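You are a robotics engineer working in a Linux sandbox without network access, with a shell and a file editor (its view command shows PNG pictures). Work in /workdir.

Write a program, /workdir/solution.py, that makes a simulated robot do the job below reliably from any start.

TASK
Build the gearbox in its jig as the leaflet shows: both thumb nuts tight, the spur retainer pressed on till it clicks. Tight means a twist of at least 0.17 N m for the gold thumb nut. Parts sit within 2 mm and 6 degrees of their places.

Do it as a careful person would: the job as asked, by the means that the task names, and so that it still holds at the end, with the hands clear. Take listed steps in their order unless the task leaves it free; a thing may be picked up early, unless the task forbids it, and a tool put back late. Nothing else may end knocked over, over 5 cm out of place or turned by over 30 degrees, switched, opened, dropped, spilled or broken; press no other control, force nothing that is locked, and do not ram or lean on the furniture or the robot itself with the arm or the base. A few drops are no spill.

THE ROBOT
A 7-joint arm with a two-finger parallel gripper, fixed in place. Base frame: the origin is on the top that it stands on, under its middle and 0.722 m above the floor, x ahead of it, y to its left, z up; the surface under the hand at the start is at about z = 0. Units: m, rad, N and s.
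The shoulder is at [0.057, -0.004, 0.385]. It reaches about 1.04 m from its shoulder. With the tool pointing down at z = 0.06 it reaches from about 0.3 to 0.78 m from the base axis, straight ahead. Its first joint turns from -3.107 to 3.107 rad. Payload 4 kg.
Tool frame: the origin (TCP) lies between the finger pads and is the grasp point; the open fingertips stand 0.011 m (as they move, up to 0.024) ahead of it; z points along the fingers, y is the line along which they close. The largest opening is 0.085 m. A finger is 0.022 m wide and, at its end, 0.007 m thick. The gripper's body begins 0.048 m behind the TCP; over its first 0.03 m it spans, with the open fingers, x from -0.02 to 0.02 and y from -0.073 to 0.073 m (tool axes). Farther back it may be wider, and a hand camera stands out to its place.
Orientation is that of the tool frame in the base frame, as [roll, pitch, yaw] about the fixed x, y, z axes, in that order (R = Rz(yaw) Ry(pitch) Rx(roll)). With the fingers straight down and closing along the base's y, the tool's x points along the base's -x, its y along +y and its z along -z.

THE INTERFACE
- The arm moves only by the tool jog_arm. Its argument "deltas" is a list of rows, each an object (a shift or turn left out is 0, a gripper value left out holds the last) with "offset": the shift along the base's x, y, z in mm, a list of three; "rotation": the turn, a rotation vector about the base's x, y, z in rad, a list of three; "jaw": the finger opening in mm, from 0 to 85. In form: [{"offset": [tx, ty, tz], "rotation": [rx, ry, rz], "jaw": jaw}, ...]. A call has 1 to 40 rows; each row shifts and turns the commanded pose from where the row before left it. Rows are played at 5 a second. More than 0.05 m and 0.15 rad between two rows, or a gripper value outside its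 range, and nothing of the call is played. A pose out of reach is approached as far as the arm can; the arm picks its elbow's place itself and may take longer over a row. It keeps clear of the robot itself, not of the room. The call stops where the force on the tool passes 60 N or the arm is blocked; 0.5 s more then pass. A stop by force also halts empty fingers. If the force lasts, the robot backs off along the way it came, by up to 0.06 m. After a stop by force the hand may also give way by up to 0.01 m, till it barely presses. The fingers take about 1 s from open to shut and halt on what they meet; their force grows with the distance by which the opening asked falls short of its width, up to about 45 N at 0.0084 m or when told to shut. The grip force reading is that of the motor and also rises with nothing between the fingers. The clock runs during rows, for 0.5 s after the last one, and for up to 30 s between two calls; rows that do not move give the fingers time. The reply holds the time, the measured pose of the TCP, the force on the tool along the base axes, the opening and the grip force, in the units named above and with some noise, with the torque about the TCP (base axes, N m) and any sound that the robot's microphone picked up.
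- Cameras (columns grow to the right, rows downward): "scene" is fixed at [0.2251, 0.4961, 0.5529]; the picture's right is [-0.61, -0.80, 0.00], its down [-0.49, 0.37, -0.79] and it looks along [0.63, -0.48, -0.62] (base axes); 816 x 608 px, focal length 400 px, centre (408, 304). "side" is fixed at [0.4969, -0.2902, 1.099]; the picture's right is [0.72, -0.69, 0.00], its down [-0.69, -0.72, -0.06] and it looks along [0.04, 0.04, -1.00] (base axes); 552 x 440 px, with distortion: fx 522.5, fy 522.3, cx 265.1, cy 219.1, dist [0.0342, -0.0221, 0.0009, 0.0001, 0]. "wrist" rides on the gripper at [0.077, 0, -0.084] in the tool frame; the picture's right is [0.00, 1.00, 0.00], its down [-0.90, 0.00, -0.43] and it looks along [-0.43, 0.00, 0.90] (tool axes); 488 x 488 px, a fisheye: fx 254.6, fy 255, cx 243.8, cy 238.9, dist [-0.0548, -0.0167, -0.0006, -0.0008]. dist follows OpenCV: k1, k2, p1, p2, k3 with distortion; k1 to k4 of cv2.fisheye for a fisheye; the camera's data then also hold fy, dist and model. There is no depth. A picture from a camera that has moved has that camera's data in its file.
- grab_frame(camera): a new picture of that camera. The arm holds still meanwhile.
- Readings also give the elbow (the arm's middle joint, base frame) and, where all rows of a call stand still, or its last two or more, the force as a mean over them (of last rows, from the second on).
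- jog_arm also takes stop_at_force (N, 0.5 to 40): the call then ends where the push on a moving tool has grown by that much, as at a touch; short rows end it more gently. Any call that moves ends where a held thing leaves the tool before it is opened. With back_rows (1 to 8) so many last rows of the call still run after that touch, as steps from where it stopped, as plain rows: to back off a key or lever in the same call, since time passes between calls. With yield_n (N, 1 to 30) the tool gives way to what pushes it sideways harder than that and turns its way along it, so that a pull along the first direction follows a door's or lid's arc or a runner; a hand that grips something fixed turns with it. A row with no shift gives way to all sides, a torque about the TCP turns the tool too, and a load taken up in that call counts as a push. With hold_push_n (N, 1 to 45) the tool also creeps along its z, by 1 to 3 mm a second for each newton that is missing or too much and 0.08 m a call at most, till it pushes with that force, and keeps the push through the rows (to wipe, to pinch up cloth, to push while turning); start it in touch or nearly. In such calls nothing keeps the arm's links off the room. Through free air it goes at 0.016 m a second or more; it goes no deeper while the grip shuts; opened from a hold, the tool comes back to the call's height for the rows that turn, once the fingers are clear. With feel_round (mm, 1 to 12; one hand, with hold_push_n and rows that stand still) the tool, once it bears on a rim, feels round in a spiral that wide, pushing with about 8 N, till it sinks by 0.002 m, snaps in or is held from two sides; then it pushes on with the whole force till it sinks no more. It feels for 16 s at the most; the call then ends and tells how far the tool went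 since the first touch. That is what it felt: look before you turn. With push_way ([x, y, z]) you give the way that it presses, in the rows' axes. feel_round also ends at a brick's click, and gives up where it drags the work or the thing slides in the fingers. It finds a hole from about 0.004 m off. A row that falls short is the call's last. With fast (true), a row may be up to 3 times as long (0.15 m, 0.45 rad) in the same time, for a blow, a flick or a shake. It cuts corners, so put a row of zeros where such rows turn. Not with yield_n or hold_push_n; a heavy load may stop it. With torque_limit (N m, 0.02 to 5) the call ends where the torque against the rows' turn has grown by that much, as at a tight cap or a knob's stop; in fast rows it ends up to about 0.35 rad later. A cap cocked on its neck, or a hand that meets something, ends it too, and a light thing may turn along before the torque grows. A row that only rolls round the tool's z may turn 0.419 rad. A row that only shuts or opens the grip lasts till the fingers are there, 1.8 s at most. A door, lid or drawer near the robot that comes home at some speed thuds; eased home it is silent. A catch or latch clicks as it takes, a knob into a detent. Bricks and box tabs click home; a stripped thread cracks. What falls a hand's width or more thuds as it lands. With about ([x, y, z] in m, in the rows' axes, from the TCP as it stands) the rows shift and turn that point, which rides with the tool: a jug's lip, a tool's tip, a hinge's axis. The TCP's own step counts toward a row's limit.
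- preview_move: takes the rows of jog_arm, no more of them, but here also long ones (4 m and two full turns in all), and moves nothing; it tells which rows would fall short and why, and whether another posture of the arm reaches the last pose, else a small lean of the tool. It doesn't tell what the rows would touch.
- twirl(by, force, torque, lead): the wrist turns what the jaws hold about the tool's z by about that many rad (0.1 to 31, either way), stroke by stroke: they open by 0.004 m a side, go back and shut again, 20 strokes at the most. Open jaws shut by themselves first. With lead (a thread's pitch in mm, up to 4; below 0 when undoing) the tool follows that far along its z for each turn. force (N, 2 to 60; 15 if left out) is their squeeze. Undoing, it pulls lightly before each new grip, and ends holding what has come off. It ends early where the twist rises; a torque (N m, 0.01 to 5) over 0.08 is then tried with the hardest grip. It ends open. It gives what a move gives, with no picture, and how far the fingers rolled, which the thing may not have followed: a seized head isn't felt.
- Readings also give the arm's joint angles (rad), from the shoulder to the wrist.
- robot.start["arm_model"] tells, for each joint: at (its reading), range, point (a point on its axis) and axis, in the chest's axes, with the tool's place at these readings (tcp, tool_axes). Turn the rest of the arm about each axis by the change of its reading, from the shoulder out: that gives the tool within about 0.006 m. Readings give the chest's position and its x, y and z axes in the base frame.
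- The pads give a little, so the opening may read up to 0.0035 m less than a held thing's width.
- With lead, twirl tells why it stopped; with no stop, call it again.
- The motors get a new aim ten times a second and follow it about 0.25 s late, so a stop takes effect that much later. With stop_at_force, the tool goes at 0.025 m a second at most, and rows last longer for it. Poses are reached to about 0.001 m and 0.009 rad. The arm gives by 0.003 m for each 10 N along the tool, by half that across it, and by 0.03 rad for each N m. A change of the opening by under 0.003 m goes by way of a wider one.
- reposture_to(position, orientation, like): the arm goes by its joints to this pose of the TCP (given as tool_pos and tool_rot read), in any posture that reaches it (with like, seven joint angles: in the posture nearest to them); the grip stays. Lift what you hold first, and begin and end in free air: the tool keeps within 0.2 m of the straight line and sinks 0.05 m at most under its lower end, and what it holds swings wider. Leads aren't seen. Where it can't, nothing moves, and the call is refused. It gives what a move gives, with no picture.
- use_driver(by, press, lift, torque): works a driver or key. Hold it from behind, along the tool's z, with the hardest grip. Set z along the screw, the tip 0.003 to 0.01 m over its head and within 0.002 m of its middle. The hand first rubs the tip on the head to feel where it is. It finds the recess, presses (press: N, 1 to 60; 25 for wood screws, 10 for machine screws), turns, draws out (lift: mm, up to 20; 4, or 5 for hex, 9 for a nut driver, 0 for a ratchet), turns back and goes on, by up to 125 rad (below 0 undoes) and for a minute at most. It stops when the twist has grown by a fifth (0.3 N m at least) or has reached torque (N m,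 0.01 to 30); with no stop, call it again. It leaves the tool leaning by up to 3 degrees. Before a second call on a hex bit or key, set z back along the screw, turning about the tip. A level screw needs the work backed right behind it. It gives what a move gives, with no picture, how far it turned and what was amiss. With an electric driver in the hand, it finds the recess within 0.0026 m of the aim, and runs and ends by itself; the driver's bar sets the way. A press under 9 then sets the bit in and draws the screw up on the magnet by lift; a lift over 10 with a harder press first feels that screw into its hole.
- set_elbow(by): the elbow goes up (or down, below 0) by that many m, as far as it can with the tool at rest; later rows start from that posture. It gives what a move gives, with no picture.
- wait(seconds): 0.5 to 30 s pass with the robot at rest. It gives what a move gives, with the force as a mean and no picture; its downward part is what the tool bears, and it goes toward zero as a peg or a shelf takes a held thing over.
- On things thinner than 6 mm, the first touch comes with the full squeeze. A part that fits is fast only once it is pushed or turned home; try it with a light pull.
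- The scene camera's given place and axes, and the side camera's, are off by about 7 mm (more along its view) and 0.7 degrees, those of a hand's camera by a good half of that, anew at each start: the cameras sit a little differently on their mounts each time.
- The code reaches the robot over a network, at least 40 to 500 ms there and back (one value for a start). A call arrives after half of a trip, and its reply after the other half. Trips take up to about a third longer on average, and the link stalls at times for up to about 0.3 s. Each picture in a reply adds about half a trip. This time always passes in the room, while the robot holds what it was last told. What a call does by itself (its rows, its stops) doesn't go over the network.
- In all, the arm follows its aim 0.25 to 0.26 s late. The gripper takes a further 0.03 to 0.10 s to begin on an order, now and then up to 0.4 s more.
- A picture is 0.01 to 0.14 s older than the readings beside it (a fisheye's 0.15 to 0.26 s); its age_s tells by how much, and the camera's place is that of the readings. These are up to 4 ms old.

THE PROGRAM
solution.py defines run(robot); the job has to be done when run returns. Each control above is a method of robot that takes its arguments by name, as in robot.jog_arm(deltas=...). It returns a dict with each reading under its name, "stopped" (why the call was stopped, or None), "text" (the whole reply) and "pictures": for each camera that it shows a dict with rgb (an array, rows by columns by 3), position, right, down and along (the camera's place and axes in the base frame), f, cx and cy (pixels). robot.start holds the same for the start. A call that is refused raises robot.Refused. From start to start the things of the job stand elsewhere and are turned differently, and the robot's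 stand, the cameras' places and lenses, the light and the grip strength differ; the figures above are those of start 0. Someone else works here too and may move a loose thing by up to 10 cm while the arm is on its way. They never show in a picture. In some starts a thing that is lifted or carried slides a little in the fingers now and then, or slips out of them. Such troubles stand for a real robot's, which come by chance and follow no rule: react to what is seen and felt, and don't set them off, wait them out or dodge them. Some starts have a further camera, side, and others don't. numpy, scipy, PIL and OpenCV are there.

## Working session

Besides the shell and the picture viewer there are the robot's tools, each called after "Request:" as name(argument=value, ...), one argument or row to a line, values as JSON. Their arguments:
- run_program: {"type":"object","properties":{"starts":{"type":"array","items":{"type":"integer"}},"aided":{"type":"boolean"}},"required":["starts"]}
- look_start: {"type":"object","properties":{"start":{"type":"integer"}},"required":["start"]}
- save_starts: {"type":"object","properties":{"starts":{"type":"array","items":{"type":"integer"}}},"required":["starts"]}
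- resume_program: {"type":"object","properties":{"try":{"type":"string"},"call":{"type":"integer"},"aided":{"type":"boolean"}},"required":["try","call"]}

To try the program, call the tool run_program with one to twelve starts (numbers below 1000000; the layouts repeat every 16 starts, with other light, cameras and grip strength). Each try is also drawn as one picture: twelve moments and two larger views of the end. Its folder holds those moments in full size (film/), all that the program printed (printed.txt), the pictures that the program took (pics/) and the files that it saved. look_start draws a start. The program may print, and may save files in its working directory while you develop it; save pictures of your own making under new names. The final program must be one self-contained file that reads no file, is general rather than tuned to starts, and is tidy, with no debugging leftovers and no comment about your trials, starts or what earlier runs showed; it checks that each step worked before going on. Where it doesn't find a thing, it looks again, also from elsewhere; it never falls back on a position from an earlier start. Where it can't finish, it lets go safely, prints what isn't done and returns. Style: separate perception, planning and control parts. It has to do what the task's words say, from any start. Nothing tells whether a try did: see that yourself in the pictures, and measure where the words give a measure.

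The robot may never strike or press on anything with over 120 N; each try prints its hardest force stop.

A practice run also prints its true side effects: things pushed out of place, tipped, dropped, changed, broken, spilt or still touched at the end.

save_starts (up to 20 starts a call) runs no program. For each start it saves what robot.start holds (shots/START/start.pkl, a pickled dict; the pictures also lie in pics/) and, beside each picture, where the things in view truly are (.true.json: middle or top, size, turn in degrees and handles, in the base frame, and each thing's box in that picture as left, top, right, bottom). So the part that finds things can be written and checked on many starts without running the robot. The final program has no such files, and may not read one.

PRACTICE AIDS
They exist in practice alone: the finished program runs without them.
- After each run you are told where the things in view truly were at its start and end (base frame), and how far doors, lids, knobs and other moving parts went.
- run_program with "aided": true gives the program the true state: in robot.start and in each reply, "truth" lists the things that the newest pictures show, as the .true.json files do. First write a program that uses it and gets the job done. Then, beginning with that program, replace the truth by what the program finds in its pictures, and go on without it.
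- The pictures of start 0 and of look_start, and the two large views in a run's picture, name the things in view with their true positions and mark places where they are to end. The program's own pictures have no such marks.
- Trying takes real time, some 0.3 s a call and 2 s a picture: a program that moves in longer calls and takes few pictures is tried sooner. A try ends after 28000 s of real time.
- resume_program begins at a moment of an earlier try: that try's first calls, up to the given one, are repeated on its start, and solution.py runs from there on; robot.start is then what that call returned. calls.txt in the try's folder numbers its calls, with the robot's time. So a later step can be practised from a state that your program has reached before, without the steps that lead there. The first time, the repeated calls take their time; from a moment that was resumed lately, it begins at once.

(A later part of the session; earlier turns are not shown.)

```bash
cd /workdir; cat src/m_plan.py src/n_grasp.py src/p_arm.py
```

```text
# ======================================================================================
# Planning: postures, clearances, routes and viewpoints
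# ======================================================================================


def posture(tool):
    """Joint angles that reach a tool pose with the elbow straight up, or None."""
    wrist = tool.p - HAND * tool.axis - SHOULDER
    span = norm(wrist)
    bend = (span ** 2 - UPPER_ARM ** 2 - FOREARM ** 2) / (2 * UPPER_ARM * FOREARM)
    if not np.cos(2.49) < bend < np.cos(0.14):
        return None
    base, elbow = bearing_of(wrist), np.arccos(bend)
    shoulder = np.arccos(wrist[2] / span) - np.arctan2(FOREARM * np.sin(elbow), UPPER_ARM + FOREARM * bend)
    rest = rot(-(shoulder + elbow) * Y) @ rot(-base * UP) @ tool.R
    swing = np.arctan(rest[1, 2] / (rest[0, 2] + 1e-12)) if abs(rest[1, 2]) > 0.02 else 0.0
    rest = rot(-swing * UP) @ rest
    pitch = np.arctan2(rest[0, 2], rest[2, 2])
    roll = wrap(np.pi - bearing_of((rot(-pitch * Y) @ rest)[:, 0]))
    joints = np.array([base, shoulder, 0, elbow, -swing, pitch, roll])
    return joints if abs(base) < 2.3 and abs(shoulder) < 2.1 and abs(pitch) < 1.9 and abs(roll) < 2.85 else None


def strain(joints):
    """How awkward a posture is: near a joint's end, stretched, or with the wrist's axes in line."""
    return (ramp(abs(joints[6]), 2.2, 2.85) + ramp(joints[3], 0.55, 0.1) + ramp(joints[3], 2.38, 2.5)
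            + 2 * ramp(abs(joints[4]), 0.5, 1.3) * ramp(abs(joints[5]), 0.6, 0.2))


class Linkage:
    """Forward kinematics from the robot's own arm model."""

    def __init__(self, start):
        model, chest = start["arm_model"], np.array(start["chest position"])
        self.at, self.axes = np.array(model["at"]), np.array(model["axis"])
        self.points = (np.array(model["point"]) + chest) * 1000
        self.tool = Pose((np.array(model["tcp"]) + chest) * 1000, np.array(model["tool_axes"]).T)

    def place(self, joints):
        """The tool's pose and the elbow's position."""
        moved = Pose()
        for index, (turn, point) in enumerate(zip(rot(self.axes * (joints - self.at)[:, None]), self.points)):
            moved = moved @ Pose(point - turn @ point, turn)
            if index == 3:
                elbow = moved(point)
        return moved @ self.tool, elbow


def box_gaps(points, boxes):
    """For each box, the distance to the nearest of the points."""
    if not len(points):
        return np.full(len(boxes), np.inf)
    outside = np.maximum(boxes[:, :1] - points, points - boxes[:, 1:])
    return np.sqrt((np.maximum(outside, 0) ** 2).sum(-1).min(1))


def lowest(tool, boxes):
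    """For each box, the height of its lowest corner."""
    return tool.p[2] + (boxes * tool.R[2]).min(1).sum(1)


def segment_gap(points, start, end):
    """The distance from a line segment to the nearest of the points."""
    way = unit(end - start)
    along = np.clip((points - start) @ way, 0, norm(end - start))
    return norm(points - start - along[:, None] * way).min(initial=np.inf)


class Space:
    """What the hand must keep clear of: all below a floor, a cloud on the things, and poses that failed."""

    def __init__(self, cloud, floor=0.0, shunned=()):
        self.floor, self.shunned = floor, shunned
        self.points = joined([ROBOT_STAND, ROBOT_MARGIN, cloud]).astype(np.float32)
        self.tall = cloud[cloud[:, 2] > 80]

    def effort(self, tool):
        """The strain of reaching a pose; infinite where the arm can't or shouldn't."""
        joints = posture(tool)
        if joints is None or any(tool.is_near(other, 60, 0.25) for other in self.shunned):
            return np.inf
        elbow = SHOULDER + rot(joints[0] * UP) @ rot(joints[1] * Y) @ UP * UPPER_ARM
        return strain(joints) if self.forearm_room(tool, elbow) > 15 else np.inf

    def gaps(self, tool, boxes, within=30.0):
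        """Each box's distance from the things, counted up to `within`."""
        points = tool.local(self.points)
        near = ((points > boxes.min((0, 1)) - within) & (points < boxes.max((0, 1)) + within)).all(1)
        return np.minimum(box_gaps(points[near].astype(np.float32), boxes.astype(np.float32)), within)

    def room(self, tool, boxes):
        """The hand's distance from the things, or half that from the floor."""
        return min(self.gaps(tool, boxes).min(), (lowest(tool, boxes).min() - self.floor) / 2)

    def forearm_room(self, tool, elbow):
        return segment_gap(self.tall, tool.p - HAND * tool.axis, elbow) - 55


def stopovers(tool):
    """Poses higher up or nearer the robot by way of which a pose may be left or reached."""
    out = at_height(tool.p - SHOULDER, 0)
    heading = bearing_of(np.cross(UP, tool.R[:, 1]))
    poses = [tool.shifted(rise * UP) for rise in (30, 70, 130, 220)] + [tool.shifted(-90 * tool.axis)]
    for reach, z in ((min(norm(out), 600), 170), (400, 330)):
        poses.append(Pose(at_height(SHOULDER + unit(out) * max(reach, 330), z), attitude(heading)))
    return poses


def plan_route(linkage, space, joints, start, goal, boxes, margin=14.0):
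    """The shortest clear chain of joint moves to the goal, as poses, or None."""
    margins = [min(margin, space.room(end, boxes) - 3) for end in (start, goal)]
    poses = [start, goal] + [pose for pose in stopovers(start) + stopovers(goal)[::-1]
                             if space.effort(pose) < np.inf and space.room(pose, boxes) >= margin]
    angles = [joints] + [posture(pose) for pose in poses[1:]]
    known = {}

    def is_clear(a, b):
        if (a, b) not in known:
            need = min([margins[end] for end in (a, b) if end < 2], default=margin)
            sweep = abs(angles[b] - angles[a]) @ [800, 600, 300, 500, 200, 300, 100]
            places = map(linkage.place, np.linspace(angles[a], angles[b], int(sweep / 30) + 3)[1:-1])
            known[a, b] = all(space.room(tool, boxes) >= max(need, 1.0) and space.forearm_room(tool, elbow) > 10
                              for tool, elbow in places)
        return known[a, b]

    def length(chain):
        return sum(norm(poses[a].p - poses[b].p) + 60 * abs(angles[a] - angles[b]).max() + 40
                   for a, b in zip(chain, chain[1:]))

    chains = [(0, *via, 1) for count in (0, 1, 2) for via in itertools.combinations(range(2, len(poses)), count)]
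    for chain in sorted(chains, key=length):
        if all(is_clear(a, b) for a, b in zip(chain, chain[1:])):
            return [poses[index] for index in chain[1:]]
    return None


def cheapest(options, penalty):
    """The least of (cost, option) once `penalty(option)` is added to each cost."""
    least, best = np.inf, None
    for cost, option in sorted(options, key=lambda entry: entry[0]):
        if cost >= least:
            break
        cost += penalty(option)
        if cost < least:
            least, best = cost, option
    return least, best


def view_penalty(space, tool, target):
    effort = space.effort(tool)
    if effort == np.inf or space.room(tool, hand_boxes(OPEN, 20)) < 12:
        return np.inf
    return effort + 3 * (segment_gap(joined([space.tall, ROBOT_STAND]), tool(NOMINAL_MOUNT.p), target) < 15)


def plan_view(space, target, distance, roll, side, slant, taken):
    """A clear tool pose whose camera sees the target slanting from a side, and not as the views `taken` do."""
    known = [unit(target - view.pose.p) for view in taken]
    wish = np.cos(slant) * UP + np.sin(slant) * rot(side * UP) @ X
    outward = bearing_of(target - SHOULDER)
    options = []
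    for turn, lean in itertools.product(np.radians(np.arange(-150, 151, 30)), np.radians(np.arange(-45, 76, 15))):
        axes = attitude(outward + turn, lean)
        for off, stretch in itertools.product(np.radians([-30, -15, 0, 15]), (1.0, 1.25, 1.6)):
            ray = axes @ [np.sin(off), 0, np.cos(off)]
            cost = (4 * norm(ray + wish) + 0.7 * abs(lean) + abs(off + 0.26) + 3 * (stretch - 1)
                    + 0.25 * abs(turn - roll) + 10 * sum(max(0.45 - norm(ray - other), 0) for other in known))
            options.append((cost, Pose(target - ray * distance * stretch - axes @ NOMINAL_MOUNT.p, axes)))
    return cheapest(options, lambda tool: view_penalty(space, tool, target))[1]


# ======================================================================================
# Planning: grips and places
# ======================================================================================

STANDOFF = 45.0                 # the straight last stretch to a grip
SPARE_OPENING = 10.0
SEATED = 1.5                    # how far over its place a part may be felt to stop


@dataclass(frozen=True, eq=False)
class Grip:
    hold: Hold
    pose: Pose                  # of the tool in the part's frame

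    @property
    def lean(self):
        return np.pi - self.pose.tilt

    @property
    def pinch(self):
        """The middle between the fingertips, in the tool frame."""
        return (tip_reach(self.hold.width) - 4) * UP


def closed_grip(hold, pose):
    """The grip once the pads, closing from a tool pose in the part's frame, have centred and squared the part."""
    pose = pose.turned(np.cross(pose.R[:, 1], unit(at_height(pose.R[:, 1], 0))), pose(Grip(hold, pose).pinch))
    return Grip(hold, pose.shifted(pose.local(hold.x * X)[1] * pose.R[:, 1]))


def contact_length(grip):
    """How much of the hold's line lies on a finger's pad."""
    hold = grip.hold
    x, _, z = grip.pose.local(np.arange(hold.low, hold.high, 0.25)[:, None] * UP + hold.x * X).T
    return 0.25 * np.sum((abs(x) < PAD_HALF_WIDTH) & (abs(z - tip_reach(hold.width) + 18) < 18))


@lru_cache
def grips(kind):
    """All ways to take hold of a kind of part, as (cost, grip)."""
    found = []
    leans = np.radians(np.r_[-140:141:10, 45, 55, 65] if kind.is_round else np.r_[-60:61:10, 45, 55, 65])
    for hold_rank, hold in enumerate(kind.holds):
        boxes = hand_boxes(hold.width + SPARE_OPENING, hold.width + 4)
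        for (rank, tip), lean, offset, side in itertools.product(enumerate(hold.tips), leans, (0, -5, 5, -9, 9),
                                                                 spokes(hold.sides)):
            height = tip + PAD_HALF_WIDTH * abs(np.sin(lean)) + offset * np.sin(lean) + 2 * np.cos(lean)
            anchor = np.array([hold.x, 0, height if abs(lean) < 1.3 else (hold.low + hold.high) / 2])
            axes = attitude(bearing_of(side), lean)
            grip = Grip(hold, Pose(anchor - axes @ [offset, 0, tip_reach(hold.width) - 2], axes))
            contact = contact_length(grip)
            if contact >= 3.5 and box_gaps(grip.pose.local(kind.cloud), boxes).min() > 0.3:
                found.append((1.5 * hold_rank + 0.6 * rank + 2.5 * abs(lean) + 0.08 * abs(offset)
                              + 0.4 * max(hold.firm - contact, 0) + abs(side[1]), grip))
    return found


def spins(pose, count=36):
    """A pose turned about its own axis, beginning in the plane of its tilt or, if level, of the arm."""
    sideways = unit(np.cross(UP, pose.axis if 0.05 < pose.tilt < 3.09 else pose.p - SHOULDER))
    ahead = unit(np.cross(sideways, pose.axis))
    axes = np.c_[ahead, np.cross(pose.axis, ahead), pose.axis]
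    return [Pose(pose.p, axes @ rot(bearing_of(way) * UP)) for way in spokes(count)]


def overturned(kind):
    return Pose(kind.height * UP, rot(np.pi * X))


def equals(kind, pose):
    """The poses in which a part takes up the same room."""
    return spins(pose) if kind.is_round else [pose]


def grip_penalty(space, tool, hold, way_out):
    """How tight it is for the hand to grip or let go at a pose, and to come and go along `way_out`."""
    boxes = hand_boxes(hold.width + SPARE_OPENING, hold.width)
    if (lowest(tool, boxes) < HAND_CLEARANCES - 0.8).any():
        return np.inf
    penalty = max(space.effort(tool), space.effort(tool.shifted(STANDOFF * way_out)))
    for out in (0, 0.4 * STANDOFF, STANDOFF):
        if penalty < np.inf:
            spare = space.gaps(tool.shifted(out * way_out), boxes, 20.0) - HAND_CLEARANCES
            penalty += ramp(spare.min(), 12, 0) ** 2 if spare.min() >= 0 else np.inf
    return penalty


def plan_handhold(space, poses, grip, tool, taking):
    """Of a part's possible poses, the easiest for taking or leaving it with a grip, as (cost, pose)."""
    def penalty(pose):
        hand = pose @ grip.pose
        return grip_penalty(space, hand if taking else hand.shifted(2.5 * UP), grip.hold, -hand.axis if taking else UP)

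    return cheapest([(0.25 * tool.angle_to(pose @ grip.pose), pose) for pose in poses], penalty)


@dataclass(frozen=True)
class Transfer:
    grip: Grip
    source: Pose                # of the part
    goal: Pose


def plan_transfer(space, part, goals, tool, building=False):
    """The best way to take a part so that it can be left in one of the goal poses, or None."""
    sources, transfers = equals(part.kind, part.pose), {}
    if part.kind.reversible and part.pose.tilt > 1:
        sources += spins(part.pose @ overturned(part.kind))

    def penalty(grip):
        taking, source = plan_handhold(space, sources, grip, tool, True)
        if source is None:
            return np.inf
        leaving, goal = plan_handhold(space, goals, grip, source @ grip.pose, False)
        transfers[grip] = Transfer(grip, source, goal)
        return 0.4 * (taking + leaving)

    options = [(cost, grip) for cost, grip in grips(part.kind) if not building or suits_building(part.kind, grip)]
    return transfers.get(cheapest(options, penalty)[1]) if goals else None


def free_spots(bench, part, count=2):
    """Places on the bare table, within easy reach, where a part can be set down."""
    spots = bench.bare_table
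    room = distances(spots, at_height(joined([bench.cloud(part), ROBOT_STAND]), 0)) - part.kind.radius
    cost = (4 * ramp(room, 70, 10) + 3 * ramp(abs(norm(spots - at_height(SHOULDER, 0)) - 450), 80, 200)
            + norm(spots - part.middle) / 500 + np.where(room > 10, 0, np.inf))
    found = []
    while len(found) < count and cost.min(initial=np.inf) < np.inf:
        found.append(spots[cost.argmin()])
        cost[norm(spots - found[-1]) < 80] = np.inf
    return found


def resting_places(bench, space, part):
    """Sets of poses for setting a part down: upright, and failing that lying so that it can be stood up."""
    kind, spots = part.kind, free_spots(bench, part)
    upright = [pose for spot in spots for pose in spins(Pose(spot), 12)]
    yield upright
    if kind.is_round and part.pose.tilt > 1:
        lying = [resting(kind, spot, bearing_of(spot - SHOULDER) + turn, kind.rests[0])
                 for spot in spots for turn in (-1.57, 1.57)]
        yield [pose for other in lying if plan_transfer(space, other, upright, other.pose)
               for pose in spins(other.pose, 2)]


def load_boxes(kind, grip):
    """A held part as boxes in the tool frame."""
    points = grip.pose.local(kind.cloud)
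    cells = np.floor(points[:, 0] / 30 + 0.5) * 100 + np.floor(points[:, 2] / 30 + 0.5)
    return [[points[cells == cell].min(0), points[cells == cell].max(0)] for cell in np.unique(cells)]


def suits_building(kind, grip):
    """Whether a grip is upright and firm enough to put the part into its place with it."""
    return grip.lean <= (0.01 if kind is NUT else 0.72) and contact_length(grip) > grip.hold.firm - 9


def pressing_grip(kind, home, cloud):
    """Where to press on a part that is home, and how, with the fingers astride whatever stands out of it."""
    middle = kind.holds[0].x * X
    top = Pose(home(at_height(middle, kind.cloud[norm((kind.cloud - middle)[:, :2]) < 16, 2].max())))
    standing_out = norm((cloud[cloud[:, 2] > top.p[2] - 1.5] - top.p)[:, :2])
    opening = 2 * standing_out[standing_out < 7].max(initial=-2.5) + 5
    return top, Grip(Hold(opening, 0, 0, ()), Pose(tip_reach(opening) * UP, attitude(0)))


def is_in_place(part, place, proud):
    """Whether a part stands on its station, no higher than it may before it is fastened."""
    *aside, over = part.pose.p - place.p
    skew = part.pose.tilt if part.kind.is_round else part.pose.angle_to(place)
    return skew < 0.1 and norm(aside) < 3 and -2 < over < proud + SEATED


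# ======================================================================================
# Control: the arm
# ======================================================================================


class Trouble(Exception):
    """A step did not work out."""


class Unreachable(Trouble):
    """The arm can't get to a pose."""


class Dropped(Trouble):
    """The part is no longer between the fingers."""


class Arm:
    """Moves the robot and keeps its latest readings."""

    def __init__(self, robot):
        self.robot = robot
        self.linkage = Linkage(robot.start)
        self.camera = Camera(robot.start["pictures"]["wrist"])
        self.read(robot.start)
        self.aim = self.came_from = self.tool
        self.held_width = 0.0
        self.heard_click = False
        self.shunned = []       # poses that did not work out

    def read(self, reply):
        self.reply = reply
        self.tool = Pose(np.array(reply["tool_pos"]) * 1000, Rotation.from_euler("xyz", reply["tool_rot"]).as_matrix())
        self.joints = np.array(reply["joint angles"])
        self.force = np.array(reply.get("mean force", reply["force"]))
        self.opening = reply["opening"] * 1000

    def call(self, control, aim=None, **arguments):
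        """Runs a control of the robot that is meant to leave the commanded pose at `aim`."""
        self.came_from = self.tool
        try:
            self.read(getattr(self.robot, control)(**arguments))
        except self.robot.Refused as refusal:
            raise Unreachable(f"{control} was refused: {refusal}") from None
        self.heard_click |= any(sound in self.reply["text"] for sound in ("click", "snap"))
        cut_short = self.reply["stopped"] or "out of reach" in self.reply["text"]
        self.aim = self.tool if aim is None or cut_short else aim
        if self.held_width and ("left the tool" in self.reply["text"] or self.opening < self.held_width / 2):
            self.held_width = 0.0
            raise Dropped("it slipped out of the fingers")

    def line(self, goal, step=20.0, rest=0, **options):
        """A straight move in rows of `step`, with `rest` still rows at its end."""
        shift, turn = goal.p - self.aim.p, rotvec(goal.R @ self.aim.R.T)
        count = int(np.clip(np.ceil(max(norm(shift) / step, norm(turn) / 0.1)), 1, 40 - rest))
        rows = [{"offset": (shift / count).tolist(), "rotation": (turn / count).tolist()}] * count
        self.call("jog_arm", goal, deltas=rows + [{}] * rest, **options)

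    def shift(self, offset, **options):
        self.line(self.aim.shifted(offset), **options)

    def steer(self, goal, **options):
        """A straight move that makes up for the joints' present lag."""
        self.line(Pose(goal.p + self.aim.p - self.tool.p, goal.R @ self.tool.R.T @ self.aim.R), **options)

    def creep(self, goal, tolerance=0.45):
        """Closes in on a pose in shrinking steps; False if something is touched on the way."""
        start = self.tool.p - goal.p
        for gap in [gap for gap in (8, 3, 1) if gap < norm(start)] + [0] * 3:
            self.steer(goal.shifted(gap * unit(start)), step=5, rest=1, stop_at_force=6)
            if self.reply["stopped"]:
                return False
            if self.tool.is_near(goal, tolerance, 0.008):
                break
        return True

    def touch(self, goal, force=3.0):
        """Goes slowly toward a pose until something is met."""
        self.steer(goal, step=1.2, stop_at_force=force)

    def press(self, force, seconds=2.0, **options):
        self.call("jog_arm", deltas=[{}] * round(5 * seconds), hold_push_n=force, push_way=[0, 0, -1], **options)

    def jaw(self, opening):
        self.held_width = 0.0
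        if abs(opening - self.opening) > 1.5:
            self.call("jog_arm", self.aim, deltas=[{"jaw": float(np.clip(opening, 0, OPEN))}, {}])

    def grasp(self, width):
        """Shuts the fingers; True if they hold something of that width."""
        self.jaw(0)
        self.held_width = width if -4 < self.opening - width < 2.5 else 0.0
        return bool(self.held_width)

    def swing(self, goal):
        """A move by the joints that ends with the elbow up."""
        try:
            self.call("reposture_to", goal, position=(goal.p / 1000).tolist(), like=posture(goal).tolist(),
                      orientation=Rotation.from_matrix(goal.R).as_euler("xyz").tolist())
        except Unreachable:
            self.shunned.append(goal)
            raise
        if not self.tool.is_near(goal, 15, 0.1):
            self.shunned.append(goal)
            raise Trouble("the arm was held up on its way")

    def travel(self, goal, space, load=()):
        """Goes to a pose by a route that keeps the hand and its load clear."""
        boxes = np.array([*hand_boxes(self.opening), *load])
        route = posture(goal) is not None and plan_route(self.linkage, space, self.joints, self.tool, goal, boxes)
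        if not route:
            self.shunned.append(goal)
            raise Unreachable("there is no clear way for the arm")
        for pose in route:
            self.swing(pose)

    def look(self):
        self.call("wait", self.aim, seconds=0.5)
        rgb = self.robot.grab_frame(camera="wrist")["pictures"]["wrist"]["rgb"]
        return View(self.camera, np.ascontiguousarray(rgb), self.tool, self.opening)
```

```bash
cd /workdir; cat src/r_scout.py src/t_fitter.py src/x_job.py
```

```text
# ======================================================================================
# Control: looking round
# ======================================================================================

SEARCH_ORDER = (COVER, SPUR, SLIPPER, BLUE_BEARING, RED_BEARING, RETAINER, NUT, DIFF, SHAFT, CASE, IDLER, PIN)
HIGH_SURVEY = ((0, 110), (270, 110), (270, -130), (0, -130), (-270, -130), (-270, 110))     # in the jig's frame
LOW_SURVEY = [(x * side, y) for y, side in ((140, 1), (-30, -1), (-200, 1)) for x in (-330, -110, 110, 330)]


class Scout:
    """Takes the hand camera to where it can see, and keeps the bench up to date."""

    def __init__(self, arm, bench):
        self.arm, self.bench = arm, bench
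        self.floor = CEILING - 10       # the hand stays over what isn't mapped yet
        self.overview = []
        self.gearbox_views = []         # taken since the gearbox was last touched

    def space(self, without=None):
        return Space(self.bench.cloud(without), self.floor, self.arm.shunned)

    def view_from(self, pose):
        """The picture from a tool pose in a list, which is empty if the arm can't go there."""
        try:
            self.arm.travel(pose, self.space())
        except Unreachable:
            return []
        return [self.arm.look()]

    def view(self, target, distance, side=0.0, slant=0.0, taken=()):
        for _ in range(5):
            pose = plan_view(self.space(), target, distance, self.arm.joints[6], side, slant, taken)
            if pose is None:
                break
            if views := self.view_from(pose):
                return views
        return []

    def map_bench(self):
        """Finds the jig, the tall things and the parts, and calibrates the camera."""
        bench = self.bench
        self.arm.line(Pose(at_height(self.arm.aim.p, 335), self.arm.aim.R), step=30)
        bench.jig = self.find_jig()
        pairs = self.stereo_survey()
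        bench.obstacles, self.floor = find_obstacles(pairs), 50.0
        self.overview = [first for first, _ in pairs] + self.calibrate()
        bench.obstacles = find_obstacles(pairs)
        self.take_stock()
        self.floor = 0.0

    def find_jig(self):
        share, _, jig = spot_jig(self.arm.look())
        ahead = bearing_of(self.arm.tool.p - SHOULDER)
        bearings = sorted(np.radians([-80, -48, -16, 16, 48, 80]), key=lambda bearing: abs(bearing - ahead))
        for reach, bearing in itertools.product((400, 540), bearings):
            if share > 0.7:
                break
            place = at_height(SHOULDER + rot(bearing * UP) @ X * reach, 335)
            for view in self.view_from(Pose(place, attitude(bearing, 0.2))):
                share, jig = max((share, jig), spot_jig(view)[::2], key=lambda found: found[0])
        if share < 0.45:
            raise Trouble("the jig was not found")
        return jig

    def stereo_survey(self):
        pairs = []
        for x, y in HIGH_SURVEY:
            for first in self.view(self.bench.jig([x, y, -JIG_HEIGHT]), 410):
                aside = first.tool.R[:, 1]
                self.arm.shift(aside * np.copysign(40, aside @ (first.tool.p - SHOULDER)))
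                pairs.append((first, self.arm.look()))
        return pairs

    def calibrate(self):
        """Fits the camera's mount to pictures of the jig's outline from several sides, and gives those pictures."""
        jig, traces = self.bench.jig, []
        for skew in (0.0, 0.7):
            for turn, height, side in ((-1.6, 180, 60), (-1.6, 85, 0), (0, 85, -30), (0, 180, -60),
                                       (1.6, 85, 30), (1.6, 180, 0)):
                axes = attitude(bearing_of(jig.p - SHOULDER) + turn + skew)
                pose = Pose(jig.p + height * UP + axes @ [-55, side, 0], axes)
                if self.space().room(pose, hand_boxes(OPEN)) > 12:
                    for view in self.view_from(pose):
                        share, pixels, _ = spot_jig(view, jig)
                        traces += [(view, pixels)] * bool(share > 0.4)
            if len(traces) >= 5:
                mount, jig, misfit = calibrate(self.arm.camera, traces, jig)
                if misfit < 0.3:
                    self.arm.camera.remount(mount)
                    self.bench.jig = self.bench.gearbox = jig
                    return [view for view, _ in traces]
        raise Trouble("the camera could not be calibrated on the jig")

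    def take_stock(self):
        bench, doubtful = self.bench, []
        mosaic = Mosaic(self.overview, bench.obstacles, bench.jig.p, 540)
        bench.fixtures = joined([bench.jig(JIG_CLOUD), find_rack(mosaic, bench.jig)])
        for part in sorted(bench.parts, key=lambda part: SEARCH_ORDER.index(part.kind)):
            for sighting in bench.sightings(part, mosaic, self.overview)[:1]:
                part.pose, part.score = sighting.pose, sighting.score
            if part.score < LIKELY or part.pose.tilt > 0.05 or part.kind.colour not in HUES:
                doubtful.append(part)
        for part in doubtful:
            self.search(part, thorough=False)
        things = joined([bench.fixtures, at_height(ROBOT_STAND / 3, 0), *(part.cloud for part in bench.others())])
        bench.bare_table = find_bare_table(mosaic, things)

    def inspect(self, part, guess):
        """Looks at a place from two or three sides; True if the part is there, which then has its pose."""
        target, distance = guess.middle, 130 + 0.8 * part.kind.radius
        inward = bearing_of(SHOULDER - target)
        part.pose = guess.pose
        views = self.view(target, distance)
        for side in (inward + 0.9, inward - 1.2):
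            views += self.view(target, distance, side, 0.6, views)
            if len(views) < 2:
                continue
            fit = self.bench.best_fit(part, guess, views, 10)
            fit.score = min(fit.score, prominence(fit, views) + 0.05)
            if fit.score > CERTAIN or fit.score < 0.15:
                break
        if len(views) < 2 or fit.score < LIKELY:
            part.pose, part.score = None, 0.0
            return False
        part.pose, part.score = fit.pose, fit.score
        return True

    def sweeps(self, near, thorough):
        """Ever more pictures of the table: sets of views with the middle and half the size of what they cover."""
        jig = self.bench.jig
        if near is not None and thorough:
            yield self.view(near, 280) + self.view(near, 260, bearing_of(SHOULDER - near) + 1.2, 0.5), near, 240
        yield self.overview, jig.p, 540
        for distance, slant in ((250, 0.0), (300, 0.45))[:1 + thorough]:
            self.overview = [view for x, y in LOW_SURVEY
                             for view in self.view(jig([x, y, -JIG_HEIGHT]), distance, jig.yaw - 1.5, slant)]
            yield self.overview, jig.p, 540

    def search(self, part, thorough=True):
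        """Looks for a part where it was last, then round there, then all over the table; True if found."""
        tried = [] if part.pose is None else [part.middle]
        if tried and self.inspect(part, Part(part.kind, part.pose)):
            return True
        for views, middle, half in self.sweeps(tried[0] if tried else None, thorough):
            if not views:
                continue
            sightings = self.bench.sightings(part, Mosaic(views, self.bench.obstacles, middle, half), views)
            for guess in [fit for fit in sightings if all(norm(fit.middle - place) > 8 for place in tried)][:3]:
                tried.append(guess.middle)
                if self.inspect(part, guess):
                    return True
        return False

    def refit(self, part, views, reach, least=LIKELY):
        """Measures a part anew near its place; False, and no change, if it isn't seen there."""
        fit = fit_anew(part, views, reach, self.bench.neighbours(part, part.middle))
        if fit.score > least and part.pose.tilt < 0.05:
            part.pose = fit.pose
        return fit.score > least

    def confirm(self, part):
        """Measures a part and its loose neighbours from where the hand is."""
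        views = [self.arm.look()]
        for other in self.bench.neighbours(part, part.middle):
            if other not in self.bench.built and other.kind.colour in HUES:
                self.refit(other, views, 4)
        return self.refit(part, views, 6, 0.24)

    def view_gearbox(self, count):
        """Measures the gearbox, which is to have so many parts in it, from the side and from above."""
        target = self.bench.gearbox([0, 0, STEPS[count - 1].z])
        if norm(self.arm.tool.p - target) < 160:
            views = [self.arm.look()]
        else:
            views = self.view(target, 160, bearing_of(SHOULDER - target) + 0.9, 0.5)
        views += self.view(target, 150, taken=views)
        if not (views and self.bench.fit_gearbox(count, views)):
            raise Trouble("the gearbox does not look as it should")
        self.gearbox_views = views

    def measure_place(self, step):
        """Where exactly a step's part belongs."""
        if self.bench.built and not self.gearbox_views:
            self.view_gearbox(len(self.bench.built))
        return self.bench.fit_place(step, self.gearbox_views)

    def check_seated(self, part):
        """Looks whether the part that was just put in has stayed there."""
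        part.score, part.disturbed = 0.0, True
        self.view_gearbox(len(self.bench.built) + 1)
        if not self.refit(part, self.gearbox_views, 2, FAINT):
            raise Trouble("it is not seen in its place")
        part.score = CERTAIN


# ======================================================================================
# Control: handling the parts
# ======================================================================================

NUT_TORQUE, NUT_PITCH = 0.25, 1.0
LIGHT_PUSH, RETAINER_PUSH = 9.0, 30.0


class Fitter:
    """Fetches the parts and builds them in."""

    def __init__(self, arm, bench, scout):
        self.arm, self.bench, self.scout = arm, bench, scout
        self.part = self.grip = None    # what is in the hand

    @property
    def held_pose(self):
        return self.arm.tool @ self.grip.pose.inverse()

    def build_in(self, step):
        """Does one step of the leaflet, trying again where something goes wrong."""
        self.arm.shunned.clear()
        self.arm.heard_click = False
        patience = 8.0
        while patience > 0:
            part = self.choose(step.kind)
            try:
                if part.score < LIKELY and not self.scout.search(part):
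                    patience -= 3
                    raise Trouble("it was not found")
                if self.advance(part, step):
                    self.bench.built.append(part)
                    return
                patience -= 0.5
            except Trouble as trouble:
                print(f"{step.kind.name}: {trouble}")
                patience -= 0.3 if isinstance(trouble, Unreachable) else 1
                part.setbacks += 1
                self.empty_hand()
        raise Trouble(f"the {step.kind.name} could not be built in")

    def choose(self, kind):
        """The handiest loose part of a kind."""
        def bother(part):
            if part.pose is None:
                return 3000
            hemmed_in = distances(part.cloud, self.bench.cloud(part)).min() < 5
            return norm(part.middle - self.bench.jig.p) + 1000 * (hemmed_in + part.setbacks // 2)

        return min((part for part in self.bench.parts if part.kind is kind and part not in self.bench.built),
                   key=lambda part: (not part.disturbed, bother(part)))

    def advance(self, part, step):
        """Works on a part; True if it is then built in, False if it has only been made handier."""
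        place, over = self.scout.measure_place(step), np.inf
        if not is_in_place(part, place, step.proud):
            transfer, direct = self.fetch(part, place)
            if not direct:
                self.set_down([transfer.goal])
                return False
            over = self.seat(step, transfer.goal)
            self.scout.check_seated(part)
        home = Pose(at_height(part.pose.p, place.p[2]), place.R)
        if step.kind is NUT:
            self.tighten(part, home)
        if step.proud or over > SEATED:
            self.press_home(part, home)
        return True

    def plan(self, part, place):
        """How to move a part: straight into its place if that works, else to where it is handier."""
        space, tool = self.scout.space(part), self.arm.tool
        if part.pose.tilt < 0.05 and (transfer := plan_transfer(space, part, equals(part.kind, place), tool, True)):
            return transfer, True
        for goals in resting_places(self.bench, space, part):
            if transfer := plan_transfer(space, part, goals, tool):
                return transfer, False
        self.arm.shunned.clear()
        part.score = 0.0
        raise Trouble("there is no room to take hold of it")

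    def fetch(self, part, place):
        """Picks a part up; gives the plan for it."""
        arm, scout = self.arm, self.scout
        for _ in range(4):
            transfer, direct = self.plan(part, place)
            hold, part.pose = transfer.grip.hold, transfer.source
            hand = part.pose @ transfer.grip.pose
            arm.jaw(hold.width + SPARE_OPENING)
            arm.travel(hand.shifted(-STANDOFF * hand.axis), scout.space())
            if not scout.confirm(part):
                part.score = 0.0
                raise Trouble("it is not where it was seen")
            hand = part.pose @ transfer.grip.pose
            if grip_penalty(scout.space(part), hand, hold, -hand.axis) < np.inf:
                self.take(part, hold, hand)
                return transfer, direct
        raise Trouble("it is too close to its neighbours")

    def take(self, part, hold, hand):
        arm, standoff = self.arm, self.arm.aim
        reached = arm.creep(hand) or arm.tool.is_near(hand, 1.5, 0.05)
        if not (reached and arm.grasp(hold.width)):
            part.score, part.disturbed = 0.0, True
            arm.shunned += [] if reached else [hand]
            arm.jaw(hold.width + SPARE_OPENING)
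            arm.line(standoff)
            raise Trouble("the fingers did not get hold of it" if reached else "the hand met something on the way")
        self.part, self.grip = part, closed_grip(hold, part.pose.inverse() @ arm.tool)
        space, boxes = self.scout.space(part), np.array([*hand_boxes(hold.width), *load_boxes(part.kind, self.grip)])
        ways = [way for way in (UP, -hand.axis) if posture(hand.shifted(STANDOFF * way)) is not None]
        way = max(ways, key=lambda way: min(space.gaps(hand.shifted(STANDOFF * way), boxes).min(), 10))
        arm.shift(STANDOFF * way, step=12)

    def carry(self, goal, height):
        """Brings the held part to a height over a pose; False if a long part has swung far in the fingers."""
        arm, part, grip = self.arm, self.part, self.grip
        arm.travel((goal @ grip.pose).shifted(height * UP), self.scout.space(part), load_boxes(part.kind, grip))
        if part.kind.is_round:
            return True
        fit = fit_held(Part(part.kind, self.held_pose), arm.look(), arm.tool(grip.pinch))
        swing = fit.pose.angle_to(self.held_pose)
        if swing < 0.15:
            self.grip = Grip(grip.hold, fit.pose.inverse() @ arm.tool)
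        return swing < 0.15

    def let_go(self):
        arm = self.arm
        self.part.pose, width = self.held_pose, self.grip.hold.width
        self.part = self.grip = None
        arm.jaw(width + SPARE_OPENING - 2)
        arm.shift(STANDOFF * UP, step=12)

    def set_down(self, goals):
        """Leaves the held part on the table in one of the poses."""
        arm, part = self.arm, self.part
        goal = plan_handhold(self.scout.space(part), goals, self.grip, arm.tool, False)[1] or goals[0]
        self.carry(goal, 35)
        arm.touch((goal @ self.grip.pose).shifted(-8 * UP))
        self.let_go()
        part.pose, part.score, part.disturbed = Pose(at_height(part.pose.p, goal.p[2]), goal.R), 0.0, False

    def put_aside(self):
        self.set_down(next(resting_places(self.bench, self.scout.space(self.part), self.part)))

    def empty_hand(self):
        """After a trouble, sets down what is still held or notes where it fell."""
        for _ in range(4):
            if self.part is None or not self.arm.held_width:
                break
            try:
                self.put_aside()
            except Trouble as trouble:
                print(f"{self.part.kind.name}: {trouble}")
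        if self.part is not None:
            part, came_from = self.part, self.arm.came_from.p - self.arm.tool.p
            if self.arm.held_width:
                self.arm.touch(Pose(at_height(self.arm.tool.p, 0), self.arm.tool.R))
            self.let_go()
            part.pose = level_pose(*(part.pose.p + came_from / 2)[:2], 0, part.pose.yaw)
            part.score, part.disturbed = 0.0, True

    def seat(self, step, goal):
        """Puts the held part into its place and lets go; gives how far over its place it was felt to stop."""
        arm, part = self.arm, self.part
        entry = goal.shifted(step.entry * UP)
        if not self.carry(entry, 20):
            raise Trouble("it has swung in the fingers")
        hover, hand, self.scout.gearbox_views = arm.aim, goal @ self.grip.pose, []
        arm.creep(hand.shifted((step.entry + 5) * UP), 0.35)
        self.sink(hand, step.proud)
        *aside, over = arm.tool.p - hand.p
        missed_thread = step.kind is NUT and over < SEATED
        missed_boss = step.kind is PIN and norm(aside) > 3
        if missed_thread or missed_boss or over > step.guided:
            arm.line(Pose(at_height(arm.aim.p, hover.p[2]), arm.aim.R), step=5)
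            if missed_thread:
                self.put_aside()
                part.pose, part.score = part.pose @ overturned(NUT), CERTAIN
            raise Trouble("it is upside down" if missed_thread else "it did not go into its place")
        self.let_go()
        part.pose = goal.shifted(at_height(np.array(aside) / 2, step.proud * (over > SEATED)))
        return over

    def sink(self, hand, proud):
        """Lowers the held part, feeling for the way in where it catches more than `proud` of its place."""
        arm = self.arm
        arm.touch(hand.shifted(-3 * UP))
        for _ in range(3):
            caught_at = arm.tool.p[2]
            if caught_at - hand.p[2] < proud + SEATED:
                break
            arm.press(LIGHT_PUSH, feel_round=3)
            arm.shift(3 * UP)
            arm.touch(Pose(at_height(arm.tool.p, hand.p[2] - 3), arm.tool.R), 5)
            if arm.tool.p[2] > caught_at - 1.5:
                break

    def stand_over(self, part, home, grip, opening):
        """Brings the empty hand over a part; gives the tool pose of that grip once the part is home."""
        arm = self.arm
        pose = plan_handhold(self.scout.space(part), spins(home), grip, arm.tool, True)[1]
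        if pose is None:
            raise Unreachable("there is no room for the hand over it")
        hand, self.scout.gearbox_views = pose @ grip.pose, []
        arm.jaw(opening)
        if not arm.tool.is_near(hand.shifted(STANDOFF * UP), 15, 0.3):
            arm.travel(hand.shifted(STANDOFF * UP), self.scout.space())
        return hand

    def tighten(self, nut, home):
        """Spins a nut down its stud until it takes the full torque."""
        arm, grip = self.arm, min(grips(NUT), key=lambda option: option[0])[1]
        opening, nut.score = grip.hold.width + SPARE_OPENING, 0.0
        hand = self.stand_over(nut, home, grip, opening)
        for _ in range(6):
            upright = rot(np.cross(arm.tool.axis, -UP)) @ arm.tool.R     # keeps the roll that the strokes left
            if not arm.creep(Pose(hand.p + 3 * UP, upright), 0.8):
                break
            arm.call("twirl", by=20, force=20, torque=NUT_TORQUE, lead=NUT_PITCH)
            if arm.reply["stopped"]:
                break
        outcome = arm.reply["text"]
        arm.jaw(opening)
        arm.shift(STANDOFF * UP, step=12)
        if "rose to the torque" not in outcome:
            raise Trouble("it did not come tight")

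    def press_home(self, part, home):
        """Presses on a part with the fingertips and feels whether it stands at its right height."""
        arm, (top, grip) = self.arm, pressing_grip(part.kind, home, self.bench.cloud(part))
        hand = self.stand_over(part, top, grip, grip.hold.width)
        arm.creep(hand.shifted(10 * UP), 1.0)
        arm.touch(hand.shifted(-4 * UP))
        arm.press(RETAINER_PUSH if part.kind is RETAINER else LIGHT_PUSH)
        if arm.tool.p[2] - hand.p[2] > SEATED:
            arm.press(2 * LIGHT_PUSH, feel_round=2)
        over = arm.tool.p[2] - hand.p[2]
        arm.shift(STANDOFF * UP, step=12)
        part.pose, part.score = home.shifted(over * UP), CERTAIN * (over > -SEATED - 1)
        if over > SEATED or not part.score:
            raise Trouble("it does not stand at its right height")
        if part.kind is RETAINER and not arm.heard_click:
            raise Trouble("it did not click")


# ======================================================================================
# The job
# ======================================================================================


def run(robot):
    arm, bench = Arm(robot), Bench(step.kind for step in STEPS)
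    scout = Scout(arm, bench)
    fitter = Fitter(arm, bench, scout)
    try:
        scout.map_bench()
        for step in STEPS:
            fitter.build_in(step)
        print("The gearbox is built.")
    except Trouble as trouble:
        missing = ", ".join(step.kind.name for step in STEPS[len(bench.built):])
        print(f"Stopped because {trouble}. Not built in: {missing}.")
    with suppress(Trouble):
        arm.shift(60 * UP)
```

```bash
cd /workdir; cat dev/mock.py; echo ------; cat dev/hook.py; echo -----; cat dev/build.sh tmp/ed.py dev/rd.py
```

```text
# kinematic mock: python3 dev/mock.py [drop probability] [seed] [layouts...]
import sys; sys.path.insert(0,'/workdir/dev')
from data import *
import sol
from scipy.spatial import Delaunay
W=pickle.load(open('/workdir/tmp/worlds.pkl','rb'))
PD=float(sys.argv[1]) if len(sys.argv)>1 else 0; rng=np.random.default_rng(int(sys.argv[2]) if len(sys.argv)>2 else 0)
class Robot:
    class Refused(Exception): pass
    def __init__(s,start): s.start=start; s.tool=None; s.open=85.; s.held=None; s.t=0; s.roll=0; s.log=[]; s.n=0
    def reply(s,stopped=None,text=''):
        q=posture(s.tool); s.q=s.q if q is None else q; s.n+=1
        if q is None: s.log.append('NOPOSTURE')
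        return dict(tool_pos=s.tool.p/1000,tool_rot=Rotation.from_matrix(s.tool.R).as_euler('xyz'),force=[0,0,0],opening=s.open/1000,stopped=stopped,text=text or stopped or '',**{'joint angles':s.q})
    def wait(s,seconds): return s.reply()
    def grab_frame(s,camera): return s.start
    def twirl(s,**k):
        s.roll+=1; s.open=32; s.tool=s.tool.turned(.3*UP,s.tool.p) if posture(s.tool.turned(.3*UP,s.tool.p)) is not None else s.tool
        return s.reply(None,'rose to the torque' if s.roll%3==0 else '')
    def reposture_to(s,position,orientation,like):
        old=s.tool; s.tool=Pose(np.array(position)*1000,Rotation.from_euler('xyz',orientation).as_matrix())
        if s.held and rng.random()<PD:
            p=s.held[0]; k=p.kind; tilt=rng.choice([0,*k.rests]) if k.is_round else 0
            for i in range(200):
                c=old.p+(s.tool.p-old.p)*rng.random()+rng.normal(size=3)*(15+i/3); on=polygon_distance(B.jig.local(c),JIG_PLATE)<0
                f=resting(k,at_height(c,12*on),rng.random()*6.28,tilt)
                if distances(f.cloud[f.cloud[:,2]>12*on+3],B.cloud(p)).min()>2.5: break
            p.true=f.pose; s.held=None; s.open=0; s.log.append('DROP %s t%.0f %s'%(k.name,np.degrees(tilt),B.jig.local(c)[:2].round())); return s.reply('the held thing left the tool')
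        return s.reply()
    def jog_arm(s,deltas,stop_at_force=None,hold_push_n=None,**k):
        assert 1<=len(deltas)<=40
        for d in deltas:
            assert norm(d.get('offset',[0]*3))<=50 and norm(d.get('rotation',[0]*3))<=.15
            s.tool=Pose(s.tool.p+d.get('offset',0),rot(d.get('rotation',[0,0,0]))@s.tool.R)
            if 'jaw' in d:
                if s.held: s.held[0].true=s.tool@s.held[1]; s.held=None
                s.open=d['jaw']
                if not s.open:
                    for p in B.parts:
                        for h in p.kind.holds:
                            g=Grip(h,p.true.inverse()@s.tool)
                            if p not in B.built and contact_length(g)>2 and abs(g.pose.local(h.x*X)[1])<2 and abs(A.opening-h.width-10)<2: s.held=(p,s.tool.inverse()@p.true); s.open=h.width; g.lean>.01 and s.log.append('%s lean%.0f/%.0f w%d'%(p.kind.name,np.degrees(g.lean),180-np.degrees(s.tool.tilt),h.width))
            if s.held and stop_at_force:
                p=s.held[0]; P=s.tool@s.held[1]; st=STEPS[len(B.built)]
                floor=12+st.z+st.proud if norm((P.p-place_of(B,st).p)[:2])<3 else 0
                low=P(p.kind.cloud)[:,2].min()
                if low<floor: s.tool=s.tool.shifted((floor-low)*UP); return s.reply('touch')
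        return s.reply(None,'click' if hold_push_n else '')
def near(kind,pose,r): return [Part(kind,p.true,.6) for p in B.parts if p.kind is kind and norm((p.true(kind.middle)-pose(kind.middle))[:2])<r]
sol.fit_level=lambda part,v,r,b=():([Part(part.kind,part.pose.shifted(at_height(f.middle-part.middle,0)),.6) for f in near(part.kind,part.pose,r)] or [Part(part.kind,part.pose)])[0]
sol.fit_held=lambda p,v:p
sol.prominence=lambda p,v:p.score
sol.Mosaic=lambda *a:None
Bench.best_fit=lambda s,p,g,v,r:(near(p.kind,g.pose,r) or [Part(p.kind,g.pose)])[0]
Bench.sightings=lambda s,p,m,v:[Part(p.kind,p.true,.5)]
sol.print=lambda *a:R.log.append('!! '+a[0]) if 'slipped' not in a[0] else 0
def mapb(self):
    global B,A; B=self.bench; A=self.arm; B.obstacles=w['ob']; B.fixtures=w['fx']; B.jig=jig=Pose(*w['jig']); self.floor=0
    B.parts=[Part(KINDS[n],Pose(p,R),.5) for n,p,R in w['parts']]; self.overview=[1]
    for p in B.parts: p.true=p.pose
    g=Chart(jig.p,500,12).xy.reshape(-1,2); B.bare_table=at_height(g[Delaunay(np.array([p.pose.p[:2] for p in B.parts]+[[0,0]])).find_simplex(g)>=0],0)
    R.tool=Pose(jig.p+180*UP,attitude(bearing_of(jig.p-SHOULDER))); A.call('wait',seconds=1)
Scout.map_bench=mapb
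for s,w in W.items():
    if sys.argv[3:] and str(s) not in sys.argv[3:]: continue
    R=Robot(pickle.load(open('/workdir/shots/0/start.pkl','rb'))); t0=time.time(); sol.run(R)
    print(s,'%.0fs %d calls'%(time.time()-t0,R.n),' | '.join(R.log),flush=True)
------


# ---- dev hook ----
import pickle, time, sys, traceback, functools
np.set_printoptions(precision=1,suppress=True,linewidth=200)
cv2.setNumThreads(1)
class D: f=None; arm=None; truth=[]; n=0; bench=None; pk=None; fitter=None; last=None
def L(*a):
    if D.f is None: D.f=open('log.txt','w')
    print('%6.1f'%(D.arm.reply['t'] if D.arm else 0),*a,file=D.f,flush=True)
def PK(o):
    if D.pk is None: D.pk=open('shots.pkl','wb')
    pickle.dump(o,D.pk); D.pk.flush()
def err(part):
    if part.pose is None: return 'none'
    c=part.pose(part.kind.height/2*UP); T=[t for t in D.truth or [] if t['name']==part.kind.name and 'centre' in t]
    s='%s s%.2f at %s tilt %.0f'%(part.kind.name,part.score,c,np.degrees(part.pose.tilt))
    if not T: return s
    t=min(T,key=lambda t:norm(np.array(t['centre'])*1000-c))
    return s+' ERR %s ttilt %s'%(c-np.array(t['centre'])*1000,t['tilt'])+('' if part.kind.is_round else ' dyaw %.1f'%np.degrees(wrap(part.pose.yaw-np.radians(t['yaw']))))
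def state():
    b=D.bench; f=D.fitter
    return dict(parts=[(p.kind.name,None if p.pose is None else (p.pose.p,p.pose.R),p.score,p.disturbed) for p in b.parts],built=[b.parts.index(p) for p in b.built],
        held=None if f.part is None else (b.parts.index(f.part),f.part.kind.holds.index(f.grip.hold),f.grip.pose.p,f.grip.pose.R))
def around(cls,name,after=None,before=None):
    g=globals(); old=g[name] if cls is None else getattr(cls,name)
    def new(*a,**k):
        if before: before(*a,**k)
        r=old(*a,**k)
        if after: after(r,*a,**k)
        return r
    if cls is None: g[name]=new
    else: setattr(cls,name,new)
STD=('t:','tool_','force:','torque:','opening','grip_f','joint','elbow','chest','mean force')
class Spy:
    def __init__(s,r): s._r=r; s.start=r.start; s.Refused=r.Refused; s.calls=0
    def __getattr__(s,n):
        def f(**k):
            s.calls+=1
            try: r=getattr(s._r,n)(**k)
            except s._r.Refused as e: L('  REFUSED',n,k.get('position'),str(e)[:150]); raise
            if n=='grab_frame': D.truth=r.get('truth')
            else:
                x=[l for l in r['text'].split('\n') if l and not l.startswith(STD) and 'changed by as much' not in l]
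                if x: L('  >>',n,' / '.join(x).replace('; the commanded pose is now the measured one','')[:260],'F',r['force'])
                watch(n,r)
                if r['t']>LIMIT and not D.over: D.over=True; raise TimeoutError
            return r
        return f
LIMIT=1900; D.over=False; D.rel=None
def watch(n,r):
    f=D.fitter
    if f is None or f.part is None or not r.get('truth'): D.rel=None; return
    tool=Pose(np.array(r["tool_pos"])*1000,Rotation.from_euler("xyz",r["tool_rot"]).as_matrix())
    T=[t for t in r['truth'] if t['name']==f.part.kind.name and 'centre' in t]
    if not T: return
    t=min(T,key=lambda t:norm(np.array(t['centre'])*1000-tool.p)); rel=tool.local(np.array(t['centre'])*1000)
    if D.rel is None: D.rel=f.grip.pose.local(f.part.kind.height/2*UP)
    if norm(rel-D.rel)>1.6: L('  SLID',n,'t %.1f'%r['t'],rel-D.rel,'tilt',t['tilt'],'open %.1f'%(r['opening']*1000)); D.rel=rel
def _look(v,arm):
    tag='<'.join(f.name for f in traceback.extract_stack()[::-1] if f.name not in('new','_look','view_from','view','<listcomp>'))[:40]
    PK(dict(n=D.n,png=cv2.imencode('.png',v.rgb)[1],tag=tag,p=v.tool.p,R=v.tool.R,opening=v.opening,truth=D.truth,t=arm.reply['t'],state=state(),call=arm.robot.calls)); v.n=D.n; D.n+=1
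around(Arm,'look',_look)
def _init(r,f,arm,bench,scout): D.arm,D.bench,D.fitter=arm,bench,f; PK(dict(pic=arm.robot.start['pictures']['wrist'],start={k:v for k,v in arm.robot.start.items() if k!='pictures'}))
around(Fitter,'__init__',_init)
def _map(r,s):
    b=s.bench; m=s.arm.camera.mount; PK(dict(mount=(m.p,m.R),jig=(b.jig.p,b.jig.R),ob=b.obstacles,fx=b.fixtures,bare=b.bare_table)); L('mapped jig',b.jig.p,np.degrees(b.jig.yaw).round(1),'bare',len(b.bare_table),'cpu %.0f'%time.process_time())
around(Scout,'map_bench',_map); around(Scout,'take_stock',None,lambda s:_map(0,s))
around(Scout,'inspect',lambda r,s,p,g:L(' inspect #%d'%(D.n-1),p.kind.name,r,'guess',g.middle,'%.2f'%g.score,'|',err(D.last) if D.last else ''))
around(Bench,'best_fit',lambda r,*a:setattr(D,'last',r))
around(None,'fit_anew',lambda r,*a:setattr(D,'lvl',r))
around(Scout,'refit',lambda r,s,p,v,reach,*a:L('  refit #%d'%(D.n-1),sys._getframe(2).f_code.co_name,r,err(D.lvl)) if reach!=4 else 0)
around(None,'fit_level',lambda r,*a:setattr(D,'fl',r))
around(Bench,'fit_gearbox',lambda r,b,n,v:L('  gearbox #%d'%(D.n-1),r,len(v),'s%.2f'%D.fl.score,'play',b.jig.local(D.fl.pose.p)[:2],err(Part(CASE,D.fl.pose)).split('tilt 0',1)[-1]))
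around(Bench,'fit_place',lambda r,b,s,v:norm(r.p-b.place_of(s).p)<.6 or L('  place shift',r.p-b.place_of(s).p))
around(None,'fit_held',lambda r,p,v,*a:L('  held #%d'%v.n,'swing %.0f'%np.degrees(r.pose.angle_to(p.pose)),'s%.2f'%r.score,err(r).split('ERR')[-1]))
around(Fitter,'build_in',None,lambda f,s:L('=====',STEPS.index(s),s.kind.name,'call',f.arm.robot.calls,'cpu %.0f'%time.process_time()))
around(Fitter,'plan',lambda r,f,p,s:L(' plan direct',r[1],'w',r[0].grip.hold.width,'lean %.0f'%np.degrees(r[0].grip.lean),'tip %.1f'%lowest(r[0].grip.pose,hand_boxes(r[0].grip.hold.width))[0],'q',posture(r[0].source@r[0].grip.pose)))
around(Arm,'creep',lambda r,a,g,*x:r and norm(a.tool.p-g.p)<1 or L('  creep',r,a.tool.p-g.p,'F',a.force))
around(Arm,'touch',lambda r,a,g,*x:L('  touch',a.tool.p-g.p,'F',a.force))
around(Arm,'press',lambda r,a,f,*x,**k:L('  press',f,k,a.tool.p,'F',a.force,'open %.1f'%a.opening))
around(Arm,'grasp',lambda r,a,w:L('  grasp',r,w,'%.1f'%a.opening,a.reply['grip_force'],'F',a.force))
_print=print
def print(*a,**k):
    _print(*a,**k)
    if 'file' not in k: L('!!',*a)
_run=run
def run(robot):
    try: _run(Spy(robot))
    except TimeoutError: L('!! LIMIT')
    except Exception: L(traceback.format_exc()); raise
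    finally: L('end cpu %.0f'%time.process_time())
-----
#!/bin/bash
# usage: build.sh [extra files appended]
cd /workdir; cat src/[a-y]_*.py > dev/sol.py; cat dev/sol.py "$@" > solution.py; python3 -c "import ast;ast.parse(open('solution.py').read())"
import sys
def sub(f,a,b,n=1):
    s=open('/workdir/'+f).read(); assert s.count(a)==n,(f,a[:60],s.count(a)); open('/workdir/'+f,'w').write(s.replace(a,b))
def cut(f,a,b,new):
    s=open('/workdir/'+f).read(); assert s.count(a)==1,(f,a,s.count(a)); i=s.index(a); j=s.index(b,i) if b else len(s)
    open('/workdir/'+f,'w').write(s[:i]+new+s[j:])
import sys; sys.path.insert(0,'/workdir/dev')
from data import *
def read(path):
    f=open(path+'/shots.pkl','rb'); R=[]
    while True:
        try: R.append(pickle.load(f))
        except Exception: break
    cam=Camera(R[0]['pic']); M=[r for r in R if 'mount' in r]; info=M[-1] if M else {}; info['start']=R[0]['start']
    if M: cam.remount(Pose(*info['mount']))
    V=[]
    for r in R:
        if 'png' in r:
            v=View(cam,cv2.imdecode(r['png'],1),Pose(r['p'],r['R']),r['opening']); v.rec=r; v.tag=r['tag']; v.n=r['n']; V.append(v)
    return info,V
def bench_at(info,v):
    s=v.rec['state']; B=Bench(()); B.jig=Pose(*info['jig']); B.obstacles,B.fixtures,B.bare_table=info['ob'],info['fx'],info['bare']
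    B.parts=[Part(KINDS[n],p and Pose(*p),sc,d) for n,p,sc,d in s['parts']]; B.built=[B.parts[i] for i in s['built']]
    held=None
    if s['held']:
        i,h,p,R=s['held']; held=(B.parts[i],Grip(B.parts[i].kind.holds[h],Pose(p,R)))
    return B,held
def truth_of(v,part):
    c=part.pose(part.kind.height/2*UP); T=[t for t in v.rec['truth'] or [] if t['name']==part.kind.name]
    return min(T,key=lambda t:norm(np.array(t['centre'])*1000-c)) if T else None
```

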